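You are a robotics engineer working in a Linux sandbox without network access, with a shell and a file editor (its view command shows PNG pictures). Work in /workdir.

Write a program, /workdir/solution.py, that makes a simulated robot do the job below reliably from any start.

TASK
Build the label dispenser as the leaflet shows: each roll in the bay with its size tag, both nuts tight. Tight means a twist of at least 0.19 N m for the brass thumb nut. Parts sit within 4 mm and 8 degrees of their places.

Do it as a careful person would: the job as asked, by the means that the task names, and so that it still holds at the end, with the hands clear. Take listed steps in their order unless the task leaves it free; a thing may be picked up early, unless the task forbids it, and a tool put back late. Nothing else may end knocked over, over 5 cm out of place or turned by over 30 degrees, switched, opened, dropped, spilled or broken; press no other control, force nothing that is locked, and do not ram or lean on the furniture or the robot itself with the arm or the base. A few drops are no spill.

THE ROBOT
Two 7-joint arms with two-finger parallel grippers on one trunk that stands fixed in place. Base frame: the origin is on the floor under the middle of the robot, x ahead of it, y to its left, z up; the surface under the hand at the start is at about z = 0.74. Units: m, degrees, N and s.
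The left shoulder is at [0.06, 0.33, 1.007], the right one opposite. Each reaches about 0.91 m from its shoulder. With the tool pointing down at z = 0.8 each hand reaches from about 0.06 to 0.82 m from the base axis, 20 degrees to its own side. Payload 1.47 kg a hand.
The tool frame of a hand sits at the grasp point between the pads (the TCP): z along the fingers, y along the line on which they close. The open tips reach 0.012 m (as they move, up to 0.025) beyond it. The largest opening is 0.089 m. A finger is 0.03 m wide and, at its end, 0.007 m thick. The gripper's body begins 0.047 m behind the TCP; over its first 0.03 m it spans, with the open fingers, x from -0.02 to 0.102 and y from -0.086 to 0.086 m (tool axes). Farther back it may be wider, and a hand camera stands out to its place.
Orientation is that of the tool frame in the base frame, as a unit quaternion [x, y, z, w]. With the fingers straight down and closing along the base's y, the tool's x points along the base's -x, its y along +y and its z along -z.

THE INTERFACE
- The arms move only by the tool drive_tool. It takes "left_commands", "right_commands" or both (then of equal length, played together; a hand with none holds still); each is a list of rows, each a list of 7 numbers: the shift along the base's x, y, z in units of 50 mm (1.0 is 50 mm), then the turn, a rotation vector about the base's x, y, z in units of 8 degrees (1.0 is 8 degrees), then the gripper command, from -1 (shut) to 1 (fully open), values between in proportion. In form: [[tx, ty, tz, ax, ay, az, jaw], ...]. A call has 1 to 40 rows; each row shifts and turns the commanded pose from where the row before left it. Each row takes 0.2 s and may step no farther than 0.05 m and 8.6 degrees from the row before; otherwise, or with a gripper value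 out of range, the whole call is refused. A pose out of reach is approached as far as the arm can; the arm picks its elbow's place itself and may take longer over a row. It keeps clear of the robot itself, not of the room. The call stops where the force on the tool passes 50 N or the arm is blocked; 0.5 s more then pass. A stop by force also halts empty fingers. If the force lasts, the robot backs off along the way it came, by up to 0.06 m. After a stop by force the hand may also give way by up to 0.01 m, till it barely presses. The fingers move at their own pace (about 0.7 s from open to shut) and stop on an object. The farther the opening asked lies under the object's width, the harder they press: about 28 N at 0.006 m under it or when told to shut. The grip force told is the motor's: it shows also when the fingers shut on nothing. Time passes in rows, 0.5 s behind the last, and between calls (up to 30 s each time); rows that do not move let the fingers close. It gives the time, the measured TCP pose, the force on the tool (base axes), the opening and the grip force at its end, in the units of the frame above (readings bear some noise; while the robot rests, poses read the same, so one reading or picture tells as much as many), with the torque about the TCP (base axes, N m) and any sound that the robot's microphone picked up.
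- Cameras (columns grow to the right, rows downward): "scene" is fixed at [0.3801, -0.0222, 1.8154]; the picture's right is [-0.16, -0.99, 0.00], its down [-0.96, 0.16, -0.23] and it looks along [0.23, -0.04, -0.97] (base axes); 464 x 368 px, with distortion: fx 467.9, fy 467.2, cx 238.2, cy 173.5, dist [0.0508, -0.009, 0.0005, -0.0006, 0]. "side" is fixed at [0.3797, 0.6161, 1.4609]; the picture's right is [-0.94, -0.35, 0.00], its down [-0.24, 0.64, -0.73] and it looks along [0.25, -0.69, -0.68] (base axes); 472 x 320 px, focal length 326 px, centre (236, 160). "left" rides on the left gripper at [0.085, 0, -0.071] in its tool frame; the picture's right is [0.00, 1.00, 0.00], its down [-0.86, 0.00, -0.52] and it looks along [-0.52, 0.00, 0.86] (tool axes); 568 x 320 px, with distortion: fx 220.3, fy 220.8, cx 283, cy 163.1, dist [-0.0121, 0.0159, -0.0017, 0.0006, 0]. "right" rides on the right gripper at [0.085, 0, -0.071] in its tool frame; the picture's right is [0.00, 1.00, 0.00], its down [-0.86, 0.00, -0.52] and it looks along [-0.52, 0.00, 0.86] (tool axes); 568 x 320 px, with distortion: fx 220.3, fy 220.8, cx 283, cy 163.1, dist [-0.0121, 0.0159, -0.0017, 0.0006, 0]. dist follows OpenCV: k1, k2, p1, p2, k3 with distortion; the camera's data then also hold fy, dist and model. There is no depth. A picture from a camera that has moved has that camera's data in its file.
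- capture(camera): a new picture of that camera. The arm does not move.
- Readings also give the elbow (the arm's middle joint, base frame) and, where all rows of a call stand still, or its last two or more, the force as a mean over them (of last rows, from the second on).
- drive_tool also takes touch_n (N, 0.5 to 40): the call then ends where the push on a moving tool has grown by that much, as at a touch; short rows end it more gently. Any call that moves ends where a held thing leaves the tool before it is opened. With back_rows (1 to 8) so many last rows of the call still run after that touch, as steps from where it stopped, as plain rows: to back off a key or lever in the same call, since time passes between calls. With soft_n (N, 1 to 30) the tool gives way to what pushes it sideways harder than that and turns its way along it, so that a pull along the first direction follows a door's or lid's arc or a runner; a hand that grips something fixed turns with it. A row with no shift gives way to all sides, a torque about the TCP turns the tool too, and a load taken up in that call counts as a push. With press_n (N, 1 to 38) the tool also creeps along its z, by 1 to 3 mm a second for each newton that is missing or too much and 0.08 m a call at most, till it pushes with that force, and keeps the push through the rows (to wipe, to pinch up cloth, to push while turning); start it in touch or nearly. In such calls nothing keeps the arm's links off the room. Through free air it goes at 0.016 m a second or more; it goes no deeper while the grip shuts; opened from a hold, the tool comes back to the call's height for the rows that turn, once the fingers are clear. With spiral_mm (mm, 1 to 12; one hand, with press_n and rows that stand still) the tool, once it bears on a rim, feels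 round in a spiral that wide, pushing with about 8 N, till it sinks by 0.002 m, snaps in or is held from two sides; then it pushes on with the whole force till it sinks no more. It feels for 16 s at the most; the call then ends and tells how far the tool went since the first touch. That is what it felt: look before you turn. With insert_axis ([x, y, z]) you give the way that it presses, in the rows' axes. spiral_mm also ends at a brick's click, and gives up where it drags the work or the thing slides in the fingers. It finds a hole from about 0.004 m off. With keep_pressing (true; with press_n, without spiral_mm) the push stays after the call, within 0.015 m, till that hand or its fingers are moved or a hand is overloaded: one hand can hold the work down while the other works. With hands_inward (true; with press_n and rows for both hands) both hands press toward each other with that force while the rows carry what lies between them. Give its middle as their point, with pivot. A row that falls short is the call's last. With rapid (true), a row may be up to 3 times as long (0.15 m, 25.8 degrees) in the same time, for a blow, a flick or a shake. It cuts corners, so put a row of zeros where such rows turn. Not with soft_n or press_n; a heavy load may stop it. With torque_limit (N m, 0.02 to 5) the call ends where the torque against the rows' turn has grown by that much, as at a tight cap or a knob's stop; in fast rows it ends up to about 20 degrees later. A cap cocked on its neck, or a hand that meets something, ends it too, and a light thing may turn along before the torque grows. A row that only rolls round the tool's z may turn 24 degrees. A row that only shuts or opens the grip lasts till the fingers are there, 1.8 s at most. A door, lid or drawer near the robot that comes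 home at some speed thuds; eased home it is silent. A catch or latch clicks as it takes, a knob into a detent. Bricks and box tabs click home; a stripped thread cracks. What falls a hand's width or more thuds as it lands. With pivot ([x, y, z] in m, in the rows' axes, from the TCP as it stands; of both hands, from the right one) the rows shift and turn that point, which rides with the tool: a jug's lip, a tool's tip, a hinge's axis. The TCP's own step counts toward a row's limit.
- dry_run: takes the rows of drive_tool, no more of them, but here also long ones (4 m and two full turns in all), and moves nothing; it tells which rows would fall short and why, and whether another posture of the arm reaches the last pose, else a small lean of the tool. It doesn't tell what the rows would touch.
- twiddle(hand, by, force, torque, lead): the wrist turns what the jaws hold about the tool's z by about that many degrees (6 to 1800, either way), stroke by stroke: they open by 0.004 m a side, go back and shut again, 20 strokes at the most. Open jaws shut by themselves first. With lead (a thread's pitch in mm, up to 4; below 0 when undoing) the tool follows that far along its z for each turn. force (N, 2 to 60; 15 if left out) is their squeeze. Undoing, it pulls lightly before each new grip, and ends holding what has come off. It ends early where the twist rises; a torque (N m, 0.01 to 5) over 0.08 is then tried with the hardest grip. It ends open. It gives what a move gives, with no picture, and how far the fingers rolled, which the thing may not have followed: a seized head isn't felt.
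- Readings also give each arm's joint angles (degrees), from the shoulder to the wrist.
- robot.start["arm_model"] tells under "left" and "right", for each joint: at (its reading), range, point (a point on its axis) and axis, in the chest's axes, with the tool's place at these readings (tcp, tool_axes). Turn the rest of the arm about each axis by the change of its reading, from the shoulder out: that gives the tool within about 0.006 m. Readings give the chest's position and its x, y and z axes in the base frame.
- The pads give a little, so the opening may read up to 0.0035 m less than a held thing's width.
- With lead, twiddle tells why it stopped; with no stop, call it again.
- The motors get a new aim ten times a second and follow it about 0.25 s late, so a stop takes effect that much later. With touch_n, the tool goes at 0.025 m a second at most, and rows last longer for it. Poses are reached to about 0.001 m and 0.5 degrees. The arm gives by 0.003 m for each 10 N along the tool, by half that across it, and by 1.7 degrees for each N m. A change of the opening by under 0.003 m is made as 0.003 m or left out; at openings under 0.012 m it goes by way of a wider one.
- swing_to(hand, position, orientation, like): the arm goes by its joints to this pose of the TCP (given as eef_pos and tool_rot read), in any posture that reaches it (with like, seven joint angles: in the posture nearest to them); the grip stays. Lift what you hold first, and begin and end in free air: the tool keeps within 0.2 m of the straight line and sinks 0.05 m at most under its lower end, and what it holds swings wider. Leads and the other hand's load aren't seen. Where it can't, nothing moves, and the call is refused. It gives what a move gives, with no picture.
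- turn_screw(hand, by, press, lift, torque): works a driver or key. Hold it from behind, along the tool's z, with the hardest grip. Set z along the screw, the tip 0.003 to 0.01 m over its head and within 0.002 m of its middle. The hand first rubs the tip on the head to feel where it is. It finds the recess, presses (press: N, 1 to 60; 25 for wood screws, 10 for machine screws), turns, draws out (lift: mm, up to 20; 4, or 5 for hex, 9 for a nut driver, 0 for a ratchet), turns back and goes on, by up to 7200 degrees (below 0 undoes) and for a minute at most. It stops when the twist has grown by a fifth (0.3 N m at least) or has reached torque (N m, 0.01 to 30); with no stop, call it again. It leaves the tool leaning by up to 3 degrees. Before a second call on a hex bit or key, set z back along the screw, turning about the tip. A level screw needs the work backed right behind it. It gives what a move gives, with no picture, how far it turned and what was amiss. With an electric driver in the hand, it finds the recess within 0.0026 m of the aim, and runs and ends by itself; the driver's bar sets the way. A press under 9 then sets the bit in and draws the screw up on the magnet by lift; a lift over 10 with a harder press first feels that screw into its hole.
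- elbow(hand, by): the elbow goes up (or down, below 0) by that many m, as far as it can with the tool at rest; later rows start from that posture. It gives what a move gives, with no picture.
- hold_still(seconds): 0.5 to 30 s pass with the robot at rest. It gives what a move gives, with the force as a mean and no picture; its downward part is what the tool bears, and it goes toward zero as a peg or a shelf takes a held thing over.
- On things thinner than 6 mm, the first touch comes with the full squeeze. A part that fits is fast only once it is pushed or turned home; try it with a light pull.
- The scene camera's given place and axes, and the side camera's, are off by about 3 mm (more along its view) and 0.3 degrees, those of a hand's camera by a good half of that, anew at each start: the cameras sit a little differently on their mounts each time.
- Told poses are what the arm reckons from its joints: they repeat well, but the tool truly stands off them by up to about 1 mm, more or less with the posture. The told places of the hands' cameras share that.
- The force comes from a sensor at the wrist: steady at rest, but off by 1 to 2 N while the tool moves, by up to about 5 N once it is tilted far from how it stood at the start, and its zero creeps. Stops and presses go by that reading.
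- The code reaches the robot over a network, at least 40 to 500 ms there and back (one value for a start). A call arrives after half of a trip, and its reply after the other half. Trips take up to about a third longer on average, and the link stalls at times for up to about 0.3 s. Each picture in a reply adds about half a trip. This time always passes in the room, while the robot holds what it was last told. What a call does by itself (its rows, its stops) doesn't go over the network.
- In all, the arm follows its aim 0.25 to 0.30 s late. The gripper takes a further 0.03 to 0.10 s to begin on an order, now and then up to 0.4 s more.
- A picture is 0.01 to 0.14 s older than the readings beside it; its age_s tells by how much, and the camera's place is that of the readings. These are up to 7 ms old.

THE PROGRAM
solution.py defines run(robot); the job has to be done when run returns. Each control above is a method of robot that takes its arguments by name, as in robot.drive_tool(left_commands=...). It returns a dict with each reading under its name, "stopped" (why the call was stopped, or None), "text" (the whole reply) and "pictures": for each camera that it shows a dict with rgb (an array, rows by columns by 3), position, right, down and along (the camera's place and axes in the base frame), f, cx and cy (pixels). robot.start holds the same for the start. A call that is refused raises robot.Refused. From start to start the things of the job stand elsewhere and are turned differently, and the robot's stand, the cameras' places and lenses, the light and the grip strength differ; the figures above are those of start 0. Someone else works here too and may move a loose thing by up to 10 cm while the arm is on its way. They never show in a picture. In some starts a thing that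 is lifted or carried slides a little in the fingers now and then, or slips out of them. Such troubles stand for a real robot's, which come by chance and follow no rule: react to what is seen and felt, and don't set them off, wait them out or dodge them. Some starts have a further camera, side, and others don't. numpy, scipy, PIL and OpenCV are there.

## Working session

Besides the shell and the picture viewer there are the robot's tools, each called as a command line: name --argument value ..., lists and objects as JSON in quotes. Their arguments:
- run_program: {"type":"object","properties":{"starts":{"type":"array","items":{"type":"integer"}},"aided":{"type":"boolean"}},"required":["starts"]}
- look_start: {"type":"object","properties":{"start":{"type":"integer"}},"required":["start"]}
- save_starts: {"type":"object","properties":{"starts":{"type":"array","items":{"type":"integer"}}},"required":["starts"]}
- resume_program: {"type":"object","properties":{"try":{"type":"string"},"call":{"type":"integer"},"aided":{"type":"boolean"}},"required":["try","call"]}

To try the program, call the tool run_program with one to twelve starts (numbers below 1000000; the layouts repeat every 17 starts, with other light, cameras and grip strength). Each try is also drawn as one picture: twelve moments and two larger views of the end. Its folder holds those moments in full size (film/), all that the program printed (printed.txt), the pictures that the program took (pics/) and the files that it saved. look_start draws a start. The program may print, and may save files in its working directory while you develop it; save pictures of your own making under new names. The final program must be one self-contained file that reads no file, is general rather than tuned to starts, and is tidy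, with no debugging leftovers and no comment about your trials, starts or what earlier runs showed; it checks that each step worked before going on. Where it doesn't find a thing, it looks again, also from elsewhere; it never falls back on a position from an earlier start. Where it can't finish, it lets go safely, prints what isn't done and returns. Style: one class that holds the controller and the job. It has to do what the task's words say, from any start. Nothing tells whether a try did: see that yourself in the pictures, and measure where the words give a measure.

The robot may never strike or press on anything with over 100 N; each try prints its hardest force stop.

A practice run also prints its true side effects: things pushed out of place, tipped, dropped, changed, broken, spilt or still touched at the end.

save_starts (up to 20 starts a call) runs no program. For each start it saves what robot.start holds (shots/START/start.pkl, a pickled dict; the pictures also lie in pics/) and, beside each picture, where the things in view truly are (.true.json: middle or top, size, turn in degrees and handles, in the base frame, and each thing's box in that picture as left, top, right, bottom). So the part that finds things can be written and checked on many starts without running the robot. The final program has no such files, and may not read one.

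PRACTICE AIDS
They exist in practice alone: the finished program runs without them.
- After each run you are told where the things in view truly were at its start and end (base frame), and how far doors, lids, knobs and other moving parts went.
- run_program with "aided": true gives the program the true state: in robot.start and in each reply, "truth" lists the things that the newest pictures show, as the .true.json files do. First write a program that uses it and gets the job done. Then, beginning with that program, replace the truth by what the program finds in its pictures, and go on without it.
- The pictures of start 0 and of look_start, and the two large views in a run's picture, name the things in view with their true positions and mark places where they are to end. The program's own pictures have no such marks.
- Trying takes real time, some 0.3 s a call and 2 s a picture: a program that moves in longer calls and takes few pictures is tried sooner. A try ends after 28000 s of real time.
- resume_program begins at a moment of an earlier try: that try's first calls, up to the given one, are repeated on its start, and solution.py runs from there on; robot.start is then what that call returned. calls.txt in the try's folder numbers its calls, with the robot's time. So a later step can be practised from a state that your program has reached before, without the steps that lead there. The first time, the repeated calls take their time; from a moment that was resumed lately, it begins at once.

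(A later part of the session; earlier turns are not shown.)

run_program --starts '[0,15,22]'

```text
start 0: the program ran to its end; ended at 939 s after 480 calls; force stops 0; side effects: none; picture: runs/015_start0/film.png
truly, at the start (base frame, m): dispenser base middle [0.65, -0.1, 0.762], turned -90.0 degrees; notched cheek middle [0.535, -0.3, 0.775], turned -90.0 degrees; notched cheek middle [0.535, -0.345, 0.775], turned -90.0 degrees; roll divider middle [0.685, -0.3, 0.775], turned -90.0 degrees; roll divider middle [0.685, -0.345, 0.775], turned -90.0 degrees; roll divider middle [0.685, -0.39, 0.775], turned -90.0 degrees; bed roller middle [0.61, -0.445, 0.764], turned 0.0 degrees; bed roller middle [0.61, -0.495, 0.764], turned 0.0 degrees; small size roll middle [0.62, 0.25, 0.78], turned -90.0 degrees; small size tag middle [0.535, 0.163, 0.764], turned -90.0 degrees; medium size roll middle [0.725, 0.14, 0.786], turned -90.0 degrees; medium size tag middle [0.535, 0.291, 0.764], turned -90.0 degrees; large size roll middle [0.62, 0.14, 0.784], turned -90.0 degrees; large size tag middle [0.535, 0.099, 0.764], turned -90.0 degrees; extra large size roll middle [0.725, 0.25, 0.782], turned -90.0 degrees; extra large size tag middle [0.535, 0.227, 0.764], turned -90.0 degrees
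truly, at the end (base frame, m): dispenser base middle [0.65, -0.1, 0.762], turned -90.0 degrees; notched cheek middle [0.683, -0.233, 0.775], turned -90.0 degrees; notched cheek middle [0.683, 0.035, 0.775], turned -90.0 degrees; roll divider middle [0.683, -0.033, 0.775], turned -90.0 degrees; roll divider middle [0.684, -0.099, 0.775], turned -90.0 degrees; roll divider middle [0.683, -0.167, 0.775], turned -90.0 degrees; bed roller middle [0.66, -0.099, 0.77], turned 90.0 degrees; bed roller middle [0.707, -0.1, 0.77], turned 90.0 degrees; small size roll middle [0.62, 0.25, 0.78], turned -90.0 degrees; small size tag middle [0.535, 0.163, 0.764], turned -90.0 degrees; medium size roll middle [0.725, 0.14, 0.786], turned -90.0 degrees; medium size tag middle [0.535, 0.291, 0.764], turned -90.0 degrees; large size roll middle [0.62, 0.14, 0.784], turned -90.0 degrees; large size tag middle [0.535, 0.099, 0.764], turned -90.0 degrees; extra large size roll middle [0.725, 0.25, 0.782], turned -90.0 degrees; extra large size tag middle [0.535, 0.227, 0.764], turned -90.0 degrees
Setback: the nut is not tight yet.
Setback: the nut is not tight yet.
Setback: the nut is not tight yet.
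Setback: the nut is not tight yet.
Not done: nut, nut, XL tag, L tag, M tag, S tag, XL roll, L roll, M roll, S roll.

start 15: the program ran to its end; ended at 1043 s after 544 calls; force stops 0; side effects: none; picture: runs/015_start15/film.png
truly, at the start (base frame, m): dispenser base middle [0.5, -0.1, 0.762], turned -90.0 degrees; notched cheek middle [0.385, -0.3, 0.775], turned -90.0 degrees; notched cheek middle [0.385, -0.345, 0.775], turned -90.0 degrees; roll divider middle [0.535, -0.3, 0.775], turned -90.0 degrees; roll divider middle [0.535, -0.345, 0.775], turned -90.0 degrees; roll divider middle [0.535, -0.39, 0.775], turned -90.0 degrees; bed roller middle [0.46, -0.445, 0.764], turned 0.0 degrees; bed roller middle [0.46, -0.495, 0.764], turned 0.0 degrees; small size roll middle [0.473, 0.272, 0.78], turned 78.0 degrees; small size tag middle [0.385, 0.163, 0.764], turned -90.0 degrees; medium size roll middle [0.575, 0.14, 0.786], turned -90.0 degrees; medium size tag middle [0.385, 0.291, 0.764], turned -90.0 degrees; large size roll middle [0.31, 0.333, 0.782], turned -80.0 degrees; large size tag middle [0.385, 0.099, 0.764], turned -90.0 degrees; extra large size roll middle [0.575, 0.25, 0.782], turned -90.0 degrees; extra large size tag middle [0.385, 0.227, 0.764], turned -90.0 degrees
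truly, at the end (base frame, m): dispenser base middle [0.5, -0.1, 0.762], turned -90.0 degrees; notched cheek middle [0.532, 0.034, 0.775], turned -90.0 degrees; notched cheek middle [0.534, -0.234, 0.775], turned -90.0 degrees; roll divider middle [0.533, -0.033, 0.775], turned -90.0 degrees; roll divider middle [0.533, -0.167, 0.775], turned -90.0 degrees; roll divider middle [0.534, -0.1, 0.775], turned -90.0 degrees; bed roller middle [0.557, -0.099, 0.77], turned 90.0 degrees; bed roller middle [0.509, -0.1, 0.77], turned 90.0 degrees; small size roll middle [0.473, 0.272, 0.78], turned 78.0 degrees; small size tag middle [0.385, 0.163, 0.764], turned -90.0 degrees; medium size roll middle [0.575, 0.14, 0.786], turned -90.0 degrees; medium size tag middle [0.385, 0.291, 0.764], turned -90.0 degrees; large size roll middle [0.31, 0.333, 0.782], turned -80.0 degrees; large size tag middle [0.385, 0.099, 0.764], turned -90.0 degrees; extra large size roll middle [0.575, 0.25, 0.782], turned -90.0 degrees; extra large size tag middle [0.385, 0.227, 0.764], turned -90.0 degrees
Setback: stopped in row 4 (left hand): the held thing left the tool; the commanded pose is now the measured one.
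Setback: it found no way there; nothing moved.
Setback: it found no way there; nothing moved.
Setback: it found no way there; nothing moved.
Setback: it found no way there; nothing moved.
Setback: it found no way there; nothing moved.
Setback: it found no way there; nothing moved.
Setback: it found no way there; nothing moved.
Not done: nut, nut, XL tag, L tag, M tag, S tag, XL roll, L roll, M roll, S roll.

start 22: the program ran to its end; ended at 570 s after 348 calls; force stops 0; side effects: none; picture: runs/015_start22/film.png
truly, at the start (base frame, m): dispenser base middle [0.5, 0.0, 0.762], turned -90.0 degrees; notched cheek middle [0.385, -0.2, 0.775], turned -90.0 degrees; notched cheek middle [0.385, -0.245, 0.775], turned -90.0 degrees; roll divider middle [0.535, -0.2, 0.775], turned -90.0 degrees; roll divider middle [0.535, -0.245, 0.775], turned -90.0 degrees; roll divider middle [0.535, -0.29, 0.775], turned -90.0 degrees; bed roller middle [0.46, -0.345, 0.764], turned 0.0 degrees; bed roller middle [0.46, -0.395, 0.764], turned 0.0 degrees; small size roll middle [0.47, 0.35, 0.78], turned -90.0 degrees; small size tag middle [0.385, 0.263, 0.764], turned -90.0 degrees; medium size roll middle [0.575, 0.24, 0.786], turned -90.0 degrees; medium size tag middle [0.385, 0.391, 0.764], turned -90.0 degrees; large size roll middle [0.47, 0.24, 0.784], turned -90.0 degrees; large size tag middle [0.385, 0.199, 0.764], turned -90.0 degrees; extra large size roll middle [0.575, 0.35, 0.782], turned -90.0 degrees; extra large size tag middle [0.385, 0.327, 0.764], turned -90.0 degrees
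truly, at the end (base frame, m): dispenser base middle [0.5, 0.0, 0.762], turned -90.0 degrees; notched cheek middle [0.534, 0.134, 0.775], turned -90.0 degrees; notched cheek middle [0.534, -0.134, 0.775], turned -90.0 degrees; roll divider middle [0.534, 0.067, 0.775], turned -90.0 degrees; roll divider middle [0.534, -0.067, 0.775], turned -90.0 degrees; roll divider middle [0.534, 0.0, 0.775], turned -90.0 degrees; bed roller middle [0.558, 0.0, 0.77], turned 90.0 degrees; bed roller middle [0.51, 0.001, 0.77], turned 90.0 degrees; small size roll middle [0.47, 0.35, 0.78], turned -90.0 degrees; small size tag middle [0.385, 0.263, 0.764], turned -90.0 degrees; medium size roll middle [0.575, 0.24, 0.786], turned -90.0 degrees; medium size tag middle [0.385, 0.391, 0.764], turned -90.0 degrees; large size roll middle [0.47, 0.24, 0.784], turned -90.0 degrees; large size tag middle [0.385, 0.199, 0.764], turned -90.0 degrees; extra large size roll middle [0.575, 0.35, 0.782], turned -90.0 degrees; extra large size tag middle [0.385, 0.327, 0.764], turned -90.0 degrees
Setback: no hand can get at the red strip.
Setback: no hand can get at the red strip.
Setback: no hand can get at the red strip.
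Setback: no hand can get at the red strip.
Setback: no hand can get at the red strip.
Setback: no hand can get at the red strip.
Setback: no hand can get at the red strip.
Setback: no hand can get at the red strip.
Not done: red strip, nut, nut, XL tag, L tag, M tag, S tag, XL roll, L roll, M roll, S roll.
```

```bash
cd /workdir && for s in 0 15 22; do echo "--- $s"; f=runs/015_start$s/log.txt; head -2 $f | cut -c1-260; grep -n -E "SETBACK|sits False|short [4-9]|short [1-9][0-9]|NO WATCH|end wall|REFUSED" $f | cut -c1-150 | head -24; done; sed -n '/===== 9 nut/,$p' runs/015_start0/log.txt | cut -c1-200 | head -24
```

```text
--- 0
c22   p7   t  40 cpu   7 base [650.5 -99.1 740.5] -0.02 [(array([0.3, 0.9, 0.7]), '[-0.6  2.4  0.3] mm [0.  0.1 0.1] deg'), (array([-0.3, -0.9, -0.6]), '[-0.9  2.4 -3.3] mm [-0.   0.1 -0. ] deg')]
c42   p17  t  73 cpu  78 survey done 19
55:c274  p70  t 449 cpu  95    lower short 12.6 F [-1.5 -0.2  0.8]
87:c424  p103 t 821 cpu 108   SETBACK <run_path>.Setback: the nut is not tight yet | e0.75 c0.81 s1.1
91:c443  p105 t 858 cpu 109   SETBACK <run_path>.Setback: the nut is not tight yet | e0.76 c0.88 s1.1
95:c462  p107 t 897 cpu 110   SETBACK <run_path>.Setback: the nut is not tight yet | e0.76 c0.88 s1.1
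99:c479  p109 t 935 cpu 110   SETBACK <run_path>.Setback: the nut is not tight yet | e0.75 c0.89 s1.1
100:c480  p109 t 939 cpu 110 end wall 1141
--- 15
c20   p7   t  33 cpu   7 base [500.7 -99.8 739.9] 0.01 [(array([0.1, 0.1, 0.3]), '[ 0.  -0.7 -0.9] mm [0.  0.3 0. ] deg'), (array([-0.1, -0.1, -0.3]), '[1.1 0.3 1.7] mm [-0.   0.1 -0.1] deg')]
c40   p17  t  67 cpu  78 survey done 19
69:c348  p85  t 567 cpu 129   SETBACK <run_path>.Setback: stopped in row 4 (left hand): the held thing left the tool; the commanded pose is now the me
75:c372  p88  t 639 cpu 158    lower short 13.1 F [-0.6  0.4  0.3]
79:c390  p91  t 683 cpu 176    REFUSED swing_to it found no way there; nothing moved
81:c392  p91  t 692 cpu 176    lower short 11.9 F [0.2 0.2 0.2]
82:c394  p91  t 695 cpu 176   SETBACK <run_path>.Setback: it found no way there; nothing moved | e0.89 c0.81 s0.6
87:c415  p94  t 741 cpu 194    REFUSED swing_to it found no way there; nothing moved
89:c417  p94  t 750 cpu 194    lower short 12.1 F [-0.7  0.4 -0.2]
90:c419  p94  t 753 cpu 194   SETBACK <run_path>.Setback: it found no way there; nothing moved | e0.88 c0.79 s0.6
95:c440  p97  t 799 cpu 212    REFUSED swing_to it found no way there; nothing moved
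97:c442  p97  t 808 cpu 212    lower short 11.8 F [-0.6  1.  -0.1]
98:c444  p97  t 811 cpu 212   SETBACK <run_path>.Setback: it found no way there; nothing moved | e0.89 c0.79 s0.6
103:c463  p100 t 856 cpu 230    REFUSED swing_to it found no way there; nothing moved
105:c465  p100 t 864 cpu 230    lower short 11.7 F [-0.4  0.1  0. ]
106:c467  p100 t 868 cpu 230   SETBACK <run_path>.Setback: it found no way there; nothing moved | e0.89 c0.79 s0.6
111:c488  p103 t 914 cpu 249    REFUSED swing_to it found no way there; nothing moved
113:c490  p103 t 923 cpu 249    lower short 12.1 F [-0.7  0.4  0.3]
114:c492  p103 t 927 cpu 249   SETBACK <run_path>.Setback: it found no way there; nothing moved | e0.90 c0.81 s0.6
119:c513  p106 t 971 cpu 265    REFUSED swing_to it found no way there; nothing moved
121:c515  p106 t 979 cpu 265    lower short 12.2 F [-0.5  0.4 -0.3]
122:c517  p106 t 983 cpu 265   SETBACK <run_path>.Setback: it found no way there; nothing moved | e0.90 c0.79 s0.6
127:c536  p109 t1024 cpu 281    REFUSED swing_to it found no way there; nothing moved
129:c538  p109 t1033 cpu 281    lower short 12.2 F [-0.5  0.4  0.2]
130:c540  p109 t1037 cpu 281   SETBACK <run_path>.Setback: it found no way there; nothing moved | e0.88 c0.80 s0.6
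131:c544  p109 t1043 cpu 281 end wall 1186
--- 22
c19   p7   t  35 cpu   7 base [500.1  -1.1 740.1] -0.09 [(array([-0.6, -0.2, -0.1]), '[0.5 1.4 3.4] mm [-0. -0.  0.] deg'), (array([0.6, 0.2, 0. ]), '[1.  0.6 1.8] mm [-0.1 -0.1 -0. ] deg')]
c40   p17  t  62 cpu  84 survey done 19
35:c189  p50  t 339 cpu  96   NO WATCHER
38:c200  p52  t 353 cpu  96   sits False e0.97 c0.82 s0.3 [-0.3  0.2  1.1] mm [-0.2  0.3  0.2] deg
66:c318  p79  t 535 cpu 104   SETBACK <run_path>.Setback: no hand can get at the red strip | e0.82 c0.99 s1.4
69:c322  p81  t 539 cpu 105   SETBACK <run_path>.Setback: no hand can get at the red strip | e0.81 c0.99 s1.4
72:c326  p83  t 543 cpu 106   SETBACK <run_path>.Setback: no hand can get at the red strip | e0.82 c0.99 s1.4
75:c330  p85  t 548 cpu 107   SETBACK <run_path>.Setback: no hand can get at the red strip | e0.81 c0.99 s1.4
78:c334  p87  t 552 cpu 108   SETBACK <run_path>.Setback: no hand can get at the red strip | e0.81 c0.99 s1.4
81:c338  p89  t 557 cpu 108   SETBACK <run_path>.Setback: no hand can get at the red strip | e0.82 c0.99 s1.4
84:c342  p91  t 561 cpu 109   SETBACK <run_path>.Setback: no hand can get at the red strip | e0.82 c0.99 s1.4
87:c346  p93  t 566 cpu 110   SETBACK <run_path>.Setback: no hand can get at the red strip | e0.81 c0.99 s1.4
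88:c348  p93  t 570 cpu 110 end wall 657
c366  p94  t 578 cpu 102 ===== 9 nut
c373  p96  t 588 cpu 105   locate nut e0.78 c0.99 s1.1 [453.8 271.4 757.6] axis [ 0.2  0.2 10. ] moved 2.8
c373  p96  t 588 cpu 106   plan nut left 0.3 tilt 0/0 38 38 
c383  p97  t 610 cpu 107   picked w24.8 hover e0.91 c0.96 s0.5 [ 0.2  0.2 -0.1] mm [-0.  0.  0.] deg
c393  p99  t 630 cpu 107   hold 1.4 [ 0.   0.5 -1.3] mm [ 0. -0.  0.] deg
c399  p99  t 637 cpu 107      stop drive_tool left stopped in row 4 (left hand): the force on the tool changed by as much z68.6 F [-0.9 -0.1  0.5] T [-0.03, -0.02, -0.03] w24.8
c403  p101 t 642 cpu 108   sits True e0.82 c0.82 s1.1 [ 0.4 -0.  -0. ] mm [ 1.8  0.3 -0. ] deg
c411  p101 t 659 cpu 108      stop twiddle left None z65.5 F [-0.2  0.1  0.2] T [0.0, -0.03, -0.02] w37.9
c412  p101 t 721 cpu 108      stop twiddle left None z64.3 F [-0.2 -0.1  0.2] T [0.03, -0.03, -0.02] w37.9
c413  p101 t 780 cpu 108      stop twiddle left the twist at the wrist rose to the torque asked for z63.7 F [0.  0.1 0.2] T [-0.01, 0.0, -0.01] w37.9
c416  p101 t 808 cpu 108      stop drive_tool left stopped in row 3 (left hand): the torque grew by the amount asked; the z63.7 F [ 1.  -0.5  0.2] T [-0.07, -0.02, -0.05] w24.8
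c424  p103 t 821 cpu 108   sits True e0.75 c0.81 s1.1 [-0.6 -0.1  2.2] mm [-1.8 -0.6 -0. ] deg
c424  p103 t 821 cpu 108   SETBACK <run_path>.Setback: the nut is not tight yet | e0.75 c0.81 s1.1
c432  p103 t 833 cpu 109      stop twiddle left the twist at the wrist rose to the torque asked for z62.6 F [0.1 0.1 0.3] T [-0.01, 0.02, -0.01] w37.9
c435  p103 t 847 cpu 109      stop drive_tool left stopped in row 3 (left hand): the torque grew by the amount asked; the z62.7 F [-0.7 -0.1  0.3] T [0.08, 0.04, 0.0] w24.8
c443  p105 t 858 cpu 109   sits True e0.76 c0.88 s1.1 [-0.2  0.2  2.1] mm [-1.6 -1.7 -0. ] deg
c443  p105 t 858 cpu 109   SETBACK <run_path>.Setback: the nut is not tight yet | e0.76 c0.88 s1.1
c451  p105 t 872 cpu 109      stop twiddle left the twist at the wrist rose to the torque asked for z63.6 F [0.2 0.  0.2] T [0.0, 0.03, -0.01] w37.9
c454  p105 t 886 cpu 109      stop drive_tool left stopped in row 3 (left hand): the torque grew by the amount asked; the z63.6 F [0.3 0.2 0.2] T [0.04, 0.02, 0.0] w24.8
c462  p107 t 897 cpu 110   sits True e0.76 c0.88 s1.1 [-0.4  0.2  2. ] mm [-1.3 -2.1 -0. ] deg
c462  p107 t 897 cpu 110   SETBACK <run_path>.Setback: the nut is not tight yet | e0.76 c0.88 s1.1
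c468  p107 t 909 cpu 110      stop twiddle left the twist at the wrist rose to the torque asked for z63.5 F [ 0.2 -0.2  0.4] T [0.04, 0.03, -0.02] w37.9
c471  p107 t 923 cpu 110      stop drive_tool left stopped in row 3 (left hand): the torque grew by the amount asked; the z63.5 F [ 0.4 -0.1  0.2] T [0.03, 0.05, -0.01] w24.8
c479  p109 t 935 cpu 110   sits True e0.75 c0.89 s1.1 [-0.4 -0.2  2. ] mm [-1.2 -2.1 -0. ] deg
```

```bash
cd /workdir && ls && wc -l src/*.py && cat build.sh && ls runs | tail -20
```

```text
__pycache__
build.sh
col.pkl
dev.py
fit1.pkl
fit2.pkl
geo.py
lib0.py
o1
o2
pfit.py
pics
runs
sheet.py
shots
solution.py
src
start0
t1.py
t10.py
t11.py
t12.py
t13.py
t14.py
t2.py
t20.py
t21.py
t22.py
t23.py
t23f.py
t24.py
t25.py
t26.py
t27.py
t28.py
t29.py
t3.py
t30.py
t31.py
t32.py
t33.py
t34.py
t35.py
t36.py
t37.py
t38.py
t39.py
t4.py
t40.py
t41.py
t42.py
t5.py
t6.py
t7.py
t8.py
t9.py
up.py
v
   205 src/a_geom.py
    50 src/b_arm.py
   186 src/c_vision.py
   179 src/d_parts.py
   227 src/e_search.py
    62 src/f_ground.py
   235 src/g_motion.py
   253 src/h_look.py
   135 src/i_plan.py
   215 src/j_act.py
   110 src/k_job.py
     4 src/x_job.py
    66 src/z_dev.py
  1927 total
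#!/bin/bash
cd /workdir; if [ "$1" = final ]; then cat src/[a-y]_*.py > solution.py; else cat src/[a-z]_*.py > solution.py; fi; python -m py_compile solution.py && wc -l solution.py
011_start47
011_start56
011_start61
011_start64
011_start73
012_start1
013_start10
013_start11
013_start12
013_start14
013_start15
013_start4
013_start6
013_start7
013_start8
013_start9
014_start5
015_start0
015_start15
015_start22
```

```bash
cd /workdir && cat src/a_geom.py src/b_arm.py src/d_parts.py
```

```text
from functools import cache
from itertools import product
from types import SimpleNamespace as Record

import cv2
import numpy as np
from scipy.spatial.transform import Rotation

MM = 1e-3
DEG = np.pi / 180
X, Y, Z = np.eye(3)

# Colours are told apart in the plane of log(red / green) and log(green / blue).
# Each paint fills a sector of it: angles in degrees, then least and greatest distance from grey.
PAINTS = {'red': (-5, 33, .36, 2), 'orange': (34, 62, .6, 2), 'wood': (50, 70, .28, .58), 'brass': (62, 81, .58, 1.3),
          'yellow': (74, 92, .7, 2), 'green': (100, 148, .3, 2), 'blue': (200, 252, .29, 2)}
WOOD_HUE, TABLE_HUE = (.2, .37), (.02, .08)
COLOURS = [*PAINTS, 'black', 'silver', 'print', 'tint', 'slate']


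# ---------------------------------------------------------------- poses

def turn(axis, degrees):
    """Rotation matrix about a unit axis."""
    return cv2.Rodrigues(np.asarray(axis, float) * degrees * DEG)[0]


def pose(position=(0, 0, 0), rotation=None):
    T = np.eye(4)
    T[:3, 3] = position
    if rotation is not None:
        T[:3, :3] = rotation
    return T


def inverse(T):
    return pose(-T[:3, :3].T @ T[:3, 3], T[:3, :3].T)


def apply(T, points):
    return np.asarray(points) @ T[:3, :3].T + T[:3, 3]


def twist(x):
    """Pose from a shift (m) and a rotation vector (rad)."""
    return pose(x[:3], cv2.Rodrigues(np.array(x[3:6], float))[0])


def nudged(T, x):
    """T shifted by x[:3] and turned about its own origin by x[3:], both in the outer frame."""
    return pose(T[:3, 3] + x[:3], cv2.Rodrigues(np.array(x[3:6], float))[0] @ T[:3, :3])


def shifted(T, shift):
    return pose(T[:3, 3] + shift, T[:3, :3])


def gap(A, B):
    """Shift and rotation vector that take pose A to pose B."""
    return np.r_[B[:3, 3] - A[:3, 3], Rotation.from_matrix(B[:3, :3] @ A[:3, :3].T).as_rotvec()]


def unit(v):
    return v / np.maximum(np.linalg.norm(v, axis=-1, keepdims=True), 1e-12)


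def angle(a, b):
    return np.arccos(np.clip(unit(np.asarray(a, float)) @ unit(np.asarray(b, float)), -1, 1)) / DEG


# ---------------------------------------------------------------- solid models (given in mm)

def prism(axis, outline, low, high):
    """Convex piece: an outline in the two other coordinates, drawn out along an axis."""
    outline = np.asarray(outline, float) * MM
    others = [i for i in range(3) if i != axis]
    ends = np.zeros((2, len(outline), 3))
    ends[:, :, others] = outline
    ends[:, :, axis] = np.array([[low], [high]]) * MM
    along = np.eye(3)[axis]
    normals = unit(np.cross(np.roll(ends[0], -1, 0) - ends[0], along))
    normals *= np.sign(((ends[0] - ends[0].mean(0)) * normals).sum(1))[:, None]
    planes = np.vstack([np.c_[normals, (normals * ends[0]).sum(1)],
                        np.r_[-along, -low * MM], np.r_[along, high * MM]])
    lines = [(a, b) for ring in ends for a, b in zip(ring, np.roll(ring, -1, 0))]
    return Record(planes=planes, lines=lines + list(zip(*ends)), ends=ends, round=None)


def box(x, y, z):
    return prism(2, [(x[0], y[0]), (x[1], y[0]), (x[1], y[1]), (x[0], y[1])], *z)


def cylinder(axis, radius, low, high, centre=(0, 0)):
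    a = np.arange(20) * np.pi / 10
    piece = prism(axis, np.c_[np.cos(a), np.sin(a)] * radius + centre, low, high)
    piece.lines = []
    piece.round = Record(ends=piece.ends.mean(1), radius=radius * MM, axis=axis)
    return piece


def circle(axis, centre, radius, step):
    """Points and tangents of a circle about a coordinate axis."""
    n = max(16, int(2 * np.pi * radius / step))
    a = (np.arange(n) + .5)[:, None] * 2 * np.pi / n
    u, v = np.delete(np.eye(3), axis, 0)
    return centre + radius * (np.cos(a) * u + np.sin(a) * v), np.cos(a) * v - np.sin(a) * u


def spaced(a, b, step):
    n = max(1, int(round(np.linalg.norm(b - a) / step)))
    return a + (b - a) * (np.arange(n)[:, None] + .5) / n


def spread_out(points, count):
    """Indices of up to count points, each as far as can be from those before it."""
    chosen, distance = [], np.linalg.norm(points - points.mean(0), axis=1) + 1
    for _ in range(min(count, len(points))):
        chosen.append(distance.argmax())
        distance = np.minimum(distance, np.linalg.norm(points - points[chosen[-1]], axis=1))
    return chosen


def depth(model, points):
    """How far points lie outside a model; below zero inside. Never more than the true distance."""
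    heights = points @ model.planes[:, :3].T - model.planes[:, 3]
    return np.maximum.reduceat(heights, model.first, 1).min(1)


def solid(pieces, holes=(), step=3.):
    """A union of convex pieces, with sample points on its edges and faces.

    holes: (axis, centre, radius) of rims that show in pictures only."""
    step *= MM
    model = Record(planes=np.vstack([p.planes for p in pieces]), step=step,
                   first=np.cumsum([0] + [len(p.planes) for p in pieces[:-1]]),
                   rounds=[p.round for p in pieces if p.round], pieces=pieces,
                   corners=np.vstack([p.ends.reshape(-1, 3) for p in pieces]))
    points, tangents, skin, normals = [], [], [], []
    for piece in pieces:
        for a, b in piece.lines:
            if np.linalg.norm(b - a) > .6 * step:
                points.append(spaced(a, b, step))
                tangents.append(np.tile(unit(b - a), (len(points[-1]), 1)))
        for end in piece.round.ends if piece.round else ():
            p, t = circle(piece.round.axis, end, piece.round.radius, step)
            points.append(p)
            tangents.append(t)
        low, high = piece.ends
        for a, b, plane in zip(low, np.roll(low, -1, 0), piece.planes):
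            side = spaced(a, b, 1.5 * step)[:, None] + spaced(0 * a, high[0] - low[0], 1.5 * step)
            skin.append(side.reshape(-1, 3))
            normals.append(np.tile(plane[:3], (len(skin[-1]), 1)))
        for ring, plane in zip(piece.ends, piece.planes[-2:]):
            ticks = [spaced(*np.array([[a], [b]]), 1.5 * step)[:, 0] for a, b in zip(ring.min(0), ring.max(0))]
            grid = np.stack(np.meshgrid(*ticks), -1).reshape(-1, 3)
            skin.append(grid[(grid @ piece.planes[:-2, :3].T < piece.planes[:-2, 3]).all(1)])
            normals.append(np.tile(plane[:3], (len(skin[-1]), 1)))
    points, tangents, skin, normals = map(np.vstack, (points, tangents, skin, normals))

    # Seams between flush pieces are no edges: exactly half of a small ring round them is inside.
    u = unit(np.cross(tangents, np.eye(3)[np.abs(tangents).argmin(1)]))
    v = np.cross(tangents, u)
    inside = sum(depth(model, points + .3 * MM * (np.cos(a) * u + np.sin(a) * v)) < 1e-9
                 for a in (np.arange(16) + .5) * np.pi / 8)
    keep = (inside != 8) & (inside < 15)
    rims = [circle(axis, np.array(centre) * MM, radius * MM, step / 2) for axis, centre, radius in holes]
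    model.points = np.vstack([points[keep]] + [p for p, _ in rims])
    model.tangents = np.vstack([tangents[keep]] + [t for _, t in rims])
    bare = depth(model, skin + .3 * MM * normals) > 0
    for axis, centre, radius in holes:
        bare &= np.linalg.norm(skin - np.array(centre) * MM, axis=1) > (radius + 1) * MM
    model.skin, model.normals = skin[bare], normals[bare]
    model.radius = np.linalg.norm(model.corners, axis=1).max()
    return model


def contour(model, eye):
    """Edge points and tangents of a model, with the sides of its cylinders as seen from eye."""
    points, tangents = [model.points], [model.tangents]
    for c in model.rounds:
        axis = np.eye(3)[c.axis]
        out = (eye - c.ends[0]) * (1 - axis)
        ratio = c.radius / max(np.linalg.norm(out), 1e-9)
        if ratio < .9:
            for sign in (-1, 1):
                rim = c.radius * (ratio * unit(out) + sign * np.sqrt(1 - ratio ** 2) * np.cross(axis, unit(out)))
                points.append(spaced(*c.ends, model.step) + rim)
                tangents.append(np.tile(axis, (len(points[-1]), 1)))
    return np.vstack(points), np.vstack(tangents)


def blocked(model, eye, points, grow=-.15 * MM):
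    """Which lines of sight from eye to points pass through the model, grown by a margin."""
    rays = points - eye
    along = np.clip(-(rays @ eye) / (rays ** 2).sum(1), 0, 1)
    near = np.linalg.norm(eye + along[:, None] * rays, axis=1) < model.radius + 2 * abs(grow)
    result = np.zeros(len(points), bool)
    if near.any():
        rate = rays[near] @ model.planes[:, :3].T
        rate[np.abs(rate) < 1e-12] = 1e-12
        t = (model.planes[:, 3] + grow - model.planes[:, :3] @ eye) / rate
        enter = np.maximum.reduceat(np.where(rate < 0, t, 0), model.first, 1)
        leave = np.minimum.reduceat(np.where(rate > 0, t, 1), model.first, 1)
        result[near] = (np.maximum(enter, 0) < np.minimum(leave, 1)).any(1)
    return result


# ---------------------------------------------------------------- arm kinematics

def make_arm(model, chest):
    """An arm's joint axes in the base frame, with the joint ranges that leave room for small moves."""
    limits = np.array(model['range']) + [8, -8]
    limits[3, 0] = 42
    return Record(at=np.array(model['at']), points=apply(chest, model['point']), limits=limits,
                  axes=unit(np.array(model['axis']) @ chest[:3, :3].T),
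                  tool=chest @ pose(model['tcp'], Rotation.from_matrix(np.array(model['tool_axes']).T).as_matrix()))


def forward(arm, joints):
    """Tool poses, joint points and joint axes for rows of joint angles."""
    T = np.tile(np.eye(4), (len(joints), 1, 1))
    points, axes = [], []
    for point, axis, change in zip(arm.points, arm.axes, (joints - arm.at).T * DEG):
        points.append(T[:, :3, :3] @ point + T[:, :3, 3])
        axes.append(T[:, :3, :3] @ axis)
        K = np.cross(np.eye(3), axis)
        step = np.tile(np.eye(4), (len(joints), 1, 1))
        step[:, :3, :3] += np.sin(change)[:, None, None] * K + (1 - np.cos(change))[:, None, None] * (K @ K)
        step[:, :3, 3] = point - step[:, :3, :3] @ point
        T = T @ step
    return T @ arm.tool, np.stack(points, 1), np.stack(axes, 1)


def postures(arm, targets):
    """Elbow-up joint angles for tool poses, and which of the poses they reach."""
    targets = np.reshape(targets, (-1, 4, 4))
    joints = np.tile([0., 0, 0, 115, 0, 65, 0], (len(targets), 1))
    tool = forward(arm, joints[:1])[0][0]
    wrist = targets[:, :3, 3] - .2 * targets[:, :3, 2] - arm.points[0]
    ahead = tool[:3, 3] - arm.points[0]
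    joints[:, 0] = (np.arctan2(wrist[:, 1], wrist[:, 0]) - np.arctan2(ahead[1], ahead[0])) / DEG * arm.axes[0, 2]
    free = [0, 1, 3, 4, 5, 6]
    for count in range(24):
        tools, points, axes = forward(arm, joints)
        rotation = Rotation.from_matrix(targets[:, :3, :3] @ np.swapaxes(tools[:, :3, :3], 1, 2)).as_rotvec()
        if count < 2:
            joints[:, 6] += (rotation * axes[:, 6]).sum(1) / DEG
            continue
        error = np.c_[targets[:, :3, 3] - tools[:, :3, 3], .2 * rotation]
        J = np.concatenate([np.cross(axes, tools[:, None, :3, 3] - points), .2 * axes], 2)[:, free]
        step = np.linalg.solve(J @ np.swapaxes(J, 1, 2) + 1e-4 * np.eye(6), J @ error[..., None])[..., 0]
        joints[:, free] += step / np.maximum(1, np.abs(step).max(1, keepdims=True) / .4) / DEG
        joints[:, 6] = (joints[:, 6] + 180) % 360 - 180
        joints[:, :6] = np.clip(joints[:, :6], *arm.limits[:6].T)
    return joints, (np.linalg.norm(error, axis=1) < .5 * MM) & (np.abs(joints[:, 6]) < arm.limits[6, 1])


# ---------------------------------------------------------------- the kit (sizes in mm)

DIRECTIONS = np.array([[np.sqrt(1 - z * z) * np.cos(2.4 * k), np.sqrt(1 - z * z) * np.sin(2.4 * k), z]
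                       for k, z in enumerate(np.linspace(-.99, .99, 100))])


def both(low, high):
    """A span and its mirror image."""
    return (low, high), (-high, -low)


def mirrored(outline):
    return outline, [(-a, b) for a, b in outline]


def make_base():
    pieces = [box((-94.6, 94.6), (-154.6, 154.6), (0, 8))]
    for y in (-134, -67, 0, 67, 134):
        pieces += [box(np.add(x, 33), np.add(w, y), (8, 21)) for x in both(39, 55) for w in both(3.5, 6.3)]
        pieces += [box(np.add(x, 33), (y - 6.3, y + 6.3), (8, 21)) for x in both(57.1, 59.6)]
    for y in (-100.5, -33.5, 33.5, 100.5):
        pieces += [box(np.add(x, -85), (y - 15.6, y + 15.6), (8, 14.5)) for x in both(3, 5.1)]
        pieces += [box((-90.1, -79.9), np.add(w, y), (8, 14.5)) for w in both(16.7, 18.6)]
    for y in (-140, 140):
        pieces += [cylinder(2, 8, 8, 20, (-57, y)), cylinder(2, 3, 20, 44.5, (-57, y))]
    return make_kind('base', solid(pieces, step=4), 'slate', [np.eye(3)], [np.eye(3)], None, entry=0)


def grips(anchors, closing, width, depths, offsets=(0,)):
    """Tool poses in a part's frame that shut along an axis on anchor points, from all sides.

    The anchor lies so deep behind the fingertips and so far off the pads' middle; the
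    first of each choice is the best."""
    poses, costs = [], []
    for (i, anchor), (j, deep), offset, sign, a in product(
            enumerate(anchors), enumerate(depths), offsets, (1, -1), range(0, 360, 15)):
        z = turn(closing, a) @ np.roll(closing, 1)
        R = np.c_[np.cross(sign * closing, z), sign * closing, z]
        poses.append(pose((np.array(anchor) - R @ [offset, 0, fingertip(width) - deep]) * MM, R))
        costs.append(.4 * bool(i) + .5 * j + .06 * abs(offset))
    return Record(poses=np.array(poses), costs=np.array(costs), width=width)


def make_aspects(model, colours, colour):
    """For each of DIRECTIONS, the part's area and probes that show from there.

    Two in three lie on the part and carry its colours; every third lies just outside its outline."""
    margin = min(2 * MM + .05 * model.radius, 6 * MM)
    points, wanted, areas = [], [], []
    for d in DIRECTIONS:
        flat = np.eye(3) - np.outer(d, d)
        facing = model.normals @ d
        on = np.flatnonzero((facing > min(.2, facing[colours >= 0].max() - .01)) & (colours >= 0))
        on = on[::len(on) // 400 + 1]
        hidden = blocked(model, d, model.skin[on])
        on = on[hidden <= hidden.all()]
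        on = np.resize(on[spread_out(model.skin[on] @ flat, 64)], (32, 2))
        edges, tangents = contour(model, d)
        side = margin * unit(np.cross(tangents, d))
        off = np.vstack([edges + side, edges - side])[::len(edges) // 200 * 2 + 1]
        off = off[~blocked(model, d, 2 * off - d, .5 * margin)]
        off = off[np.resize(spread_out(off @ flat, 32), (32, 1))]
        points.append(np.concatenate([model.skin[on], off], 1).reshape(-1, 3))
        wanted.append(np.c_[colours[on], np.full(32, colour)].ravel())
        areas.append(np.maximum(facing, 0).sum() * (1.5 * model.step) ** 2)
    return Record(points=np.float32(points), colours=np.array(wanted), areas=np.array(areas))


def make_kind(name, model, colour, symmetries, rests, holds, entry, drop=0., paint=None):
    """rests: turns in which the part can lie, the way it is built in first. entry: how far it is lowered
    between its neighbours. drop: how far above its seat it is then let go."""
    colour = COLOURS.index(colour)
    colours = np.full(len(model.skin), colour)
    if paint:
        colours = paint(model.skin / MM, model.normals, colours)
    chosen = np.random.default_rng(0).permutation(np.flatnonzero(colours >= 0))[:300]
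    probes = Record(points=model.skin[chosen], normals=model.normals[chosen], colours=colours[chosen])
    return Record(name=name, model=model, colour=colour, probes=probes, aspects=make_aspects(model, colours, colour),
                  rests=rests, grips=holds, symmetries=np.array([pose(rotation=R) for R in symmetries]),
                  round=len(symmetries) > 8, glossy=name == 'roller', threaded=name == 'nut',
                  entry=entry * MM, drop=drop * MM, length=np.eye(3)[np.ptp(model.corners, axis=0).argmax()])


def make_kit():
    """The parts in the leaflet's order, each with its seat in the frame of the base."""
    same, crosswise, level = np.eye(3), turn(Z, 90), turn(X, 90)
    half = [same, turn(Z, 180)]
    spin = [turn(Z, a) for a in range(0, 360, 15)]
    flat = [same, level, level.T]
    tooth = [(28.7, -9.4), (55, -9.4), (55, 24), (52, 27), (31.4, 27), (28.7, 20.3)]
    middle = [(-19.3, -9.4), (19.3, -9.4), (19.3, 20.3), (16.6, 27), (-16.6, 27), (-19.3, 20.3)]
    bar = [(-55, 7.5), (55, 7.5), (55, 24), (52, 27), (-52, 27), (-55, 24)]
    cheek = make_kind(
        'cheek', solid([box((-55, 55), (-2, 2), (-27, -9.4))] +
                       [prism(1, outline, -2, 2) for outline in (middle, *mirrored(tooth))]),
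        'black', half, flat, grips([(0, 0, 10)], Y, 4, (12, 6)), entry=13)
    divider = make_kind(
        'divider', solid([prism(1, bar, -2, 2)] + [box(x, (-2, 2), (-27, 7.5)) for x in both(36.2, 55)]),
        'orange', half, flat, grips([(0, 0, 17)], Y, 4, (10, 6)), entry=30)
    roller = make_kind(
        'roller', solid([cylinder(2, 8, -129.7, 129.7), cylinder(2, 3.8, -143, 143)]), 'silver',
        [a @ b for a in (same, turn(X, 180)) for b in spin], [level],
        grips([(0, 0, 0), (0, 0, 25), (0, 0, -25)], Y, 16, (7,)), entry=40)
    strip = solid([box((-152, 152), (-9, 9), (-2, 2))], [(2, (x, 0, z), 3.7) for x in (-140, 140) for z in (-2, 2)])
    peel, brake = (make_kind(name, strip, colour, [a @ b for a in half for b in (same, turn(X, 180))], [same],
                             grips([(0, 0, 0)], Y, 18, depths), entry=entry, drop=drop)
                   for name, colour, depths, entry, drop in (('silver strip', 'silver', (7, 4.5), 25, 0),
                                                             ('red strip', 'red', (4.5,), 17, 4)))
    nut = make_kind(
        'nut', solid([cylinder(2, 12.3, -3.15, 8.25), cylinder(2, 8.9, -8.25, -3.15)],
                     [(2, (0, 0, z), 3) for z in (-8.25, 8.25)], step=1.5), 'brass',
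        spin, [same, level, turn(X, 180)], grips([(0, 0, 2.5)], Y, 26, (4.5, 2), (0, 6, -6, 10.5, -10.5)),
        entry=9, drop=8)
    seats = [(cheek, (33, y, 35), same) for y in (134, -134)]
    seats += [(roller, (x, 0, 30), level) for x in (57, 9)]
    seats += [(divider, (33, y, 35), same) for y in (67, 0, -67)]
    seats += [(peel, (-57, 0, 22), crosswise), (brake, (-57, 0, 26), crosswise)]
    seats += [(nut, (-57, y, 36.25), same) for y in (140, -140)]
    sizes = (('XL', 'green', 34, -100.5), ('L', 'red', 36, -33.5), ('M', 'blue', 38, 33.5), ('S', 'yellow', 32, 100.5))

    def lettered(points, normals, colours):
        return np.where((points[:, 2] < -8) | (np.abs(points[:, 0]) < 9) & (points[:, 2] < 12), -1, colours)

    for size, colour, _, y in sizes:
        tag = make_kind(size + ' tag', solid([box((-14.9, 14.9), (-1.5, 1.5), (-16, 15.8))], step=2), colour,
                        half, flat, grips([(0, 0, 8)], Y, 3, (8, 4)), entry=7, paint=lettered)
        seats.append((tag, (-85, y, 24), crosswise))
    for size, colour, r, y in sizes:
        def paint(points, normals, colours, r=r):
            ring = np.abs(np.hypot(*points[:, :2].T) - (r + 11) / 2) < (r - 23) / 2
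            printed = np.select([points[:, 2] < 10, points[:, 2] > 15], [COLOURS.index('print'), COLOURS.index('tint')], -1)
            return np.where(np.abs(normals[:, 2]) < .5, printed, np.where(ring, colours, -1))
        height = 30 + np.sqrt((r + 8) ** 2 - 24 ** 2)
        roll = make_kind(size + ' roll', solid([cylinder(2, r, -29, 29)], [(2, (0, 0, z), 12.5) for z in (-29, 29)]),
                         colour, spin, [level, same, turn(X, 180)], grips([(0, 0, 0)], Y, 2 * r, (9,)),
                         entry=62 - height + r, paint=paint)
        seats.append((roll, (33, y, height), level))
    return [Record(kind=kind, seat=pose(np.array(at) * MM, R)) for kind, at, R in seats]


# ---------------------------------------------------------------- the hand (sizes in mm, tool frame)

def fingertip(opening):
    """How far the fingertips reach beyond the grasp point."""
    return np.sqrt(55 ** 2 - (opening / 2 - 9) ** 2) - 29.9


def finger_outline(half_width, tip, chamfer, length):
    side = [(half_width, tip - length), (half_width, tip - chamfer), (half_width - chamfer, tip)]
    return side + [(-x, z) for x, z in side[::-1]]


@cache
def hand_model(opening):
    """The gripper's solid, the part of it that its own camera sees, and points on fingers and body."""
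    h, tip = opening / 2, fingertip(opening)
    fingers = [prism(1, finger_outline(16, tip, 2, 20), *y) for y in both(h, h + 6.5)]
    fingers += [box((-16, 16), y, (tip - 44, tip - 18.5)) for y in both(h, h + 12)]
    link = [(h + 4, tip - 40), (h + 18, tip - 40), (h + 42, tip - 60), (h + 42, -80), (min(h + 4, 12), -80),
            (min(h + 4, 12), -58)]
    palm = [prism(0, outline, -17, 17) for outline in mirrored(link)]
    palm += [box((-21, 27), (-50, 50), (-80, -47)), box((-48, 36), (-52, 52), (-150, -77))]
    rest = [box((64, 104), (-18, 18), (-95, -51)), box((20, 80), (-8, 8), (-135, -85)), cylinder(2, 48, -290, -150)]
    fine, coarse = solid(fingers, step=3.5), solid(palm + rest, step=11)
    return Record(whole=solid(fingers + palm + rest, step=30), seen=solid(fingers + palm, step=30),
                  fingers=np.vstack([fine.points, fine.skin]), body=np.vstack([coarse.points, coarse.skin]))


def fingertip_model(opening):
    """The fingers' ends as they show in the hand's own picture."""
    h, tip = opening / 2, fingertip(opening) - 1.75
    return solid([prism(1, finger_outline(14.6, tip - .3, 1.8, 36), *y) for y in both(h, h + 1.5)] +
                 [prism(1, finger_outline(16.05, tip, 2, 36), *y) for y in both(h + 1.5, h + 6.5)], step=1.5)


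# The leaflet leans back behind the base.
LEAFLET = solid([prism(1, [(115, 0), (380, 0), (380, 300)], -190, 210)], step=200)
```

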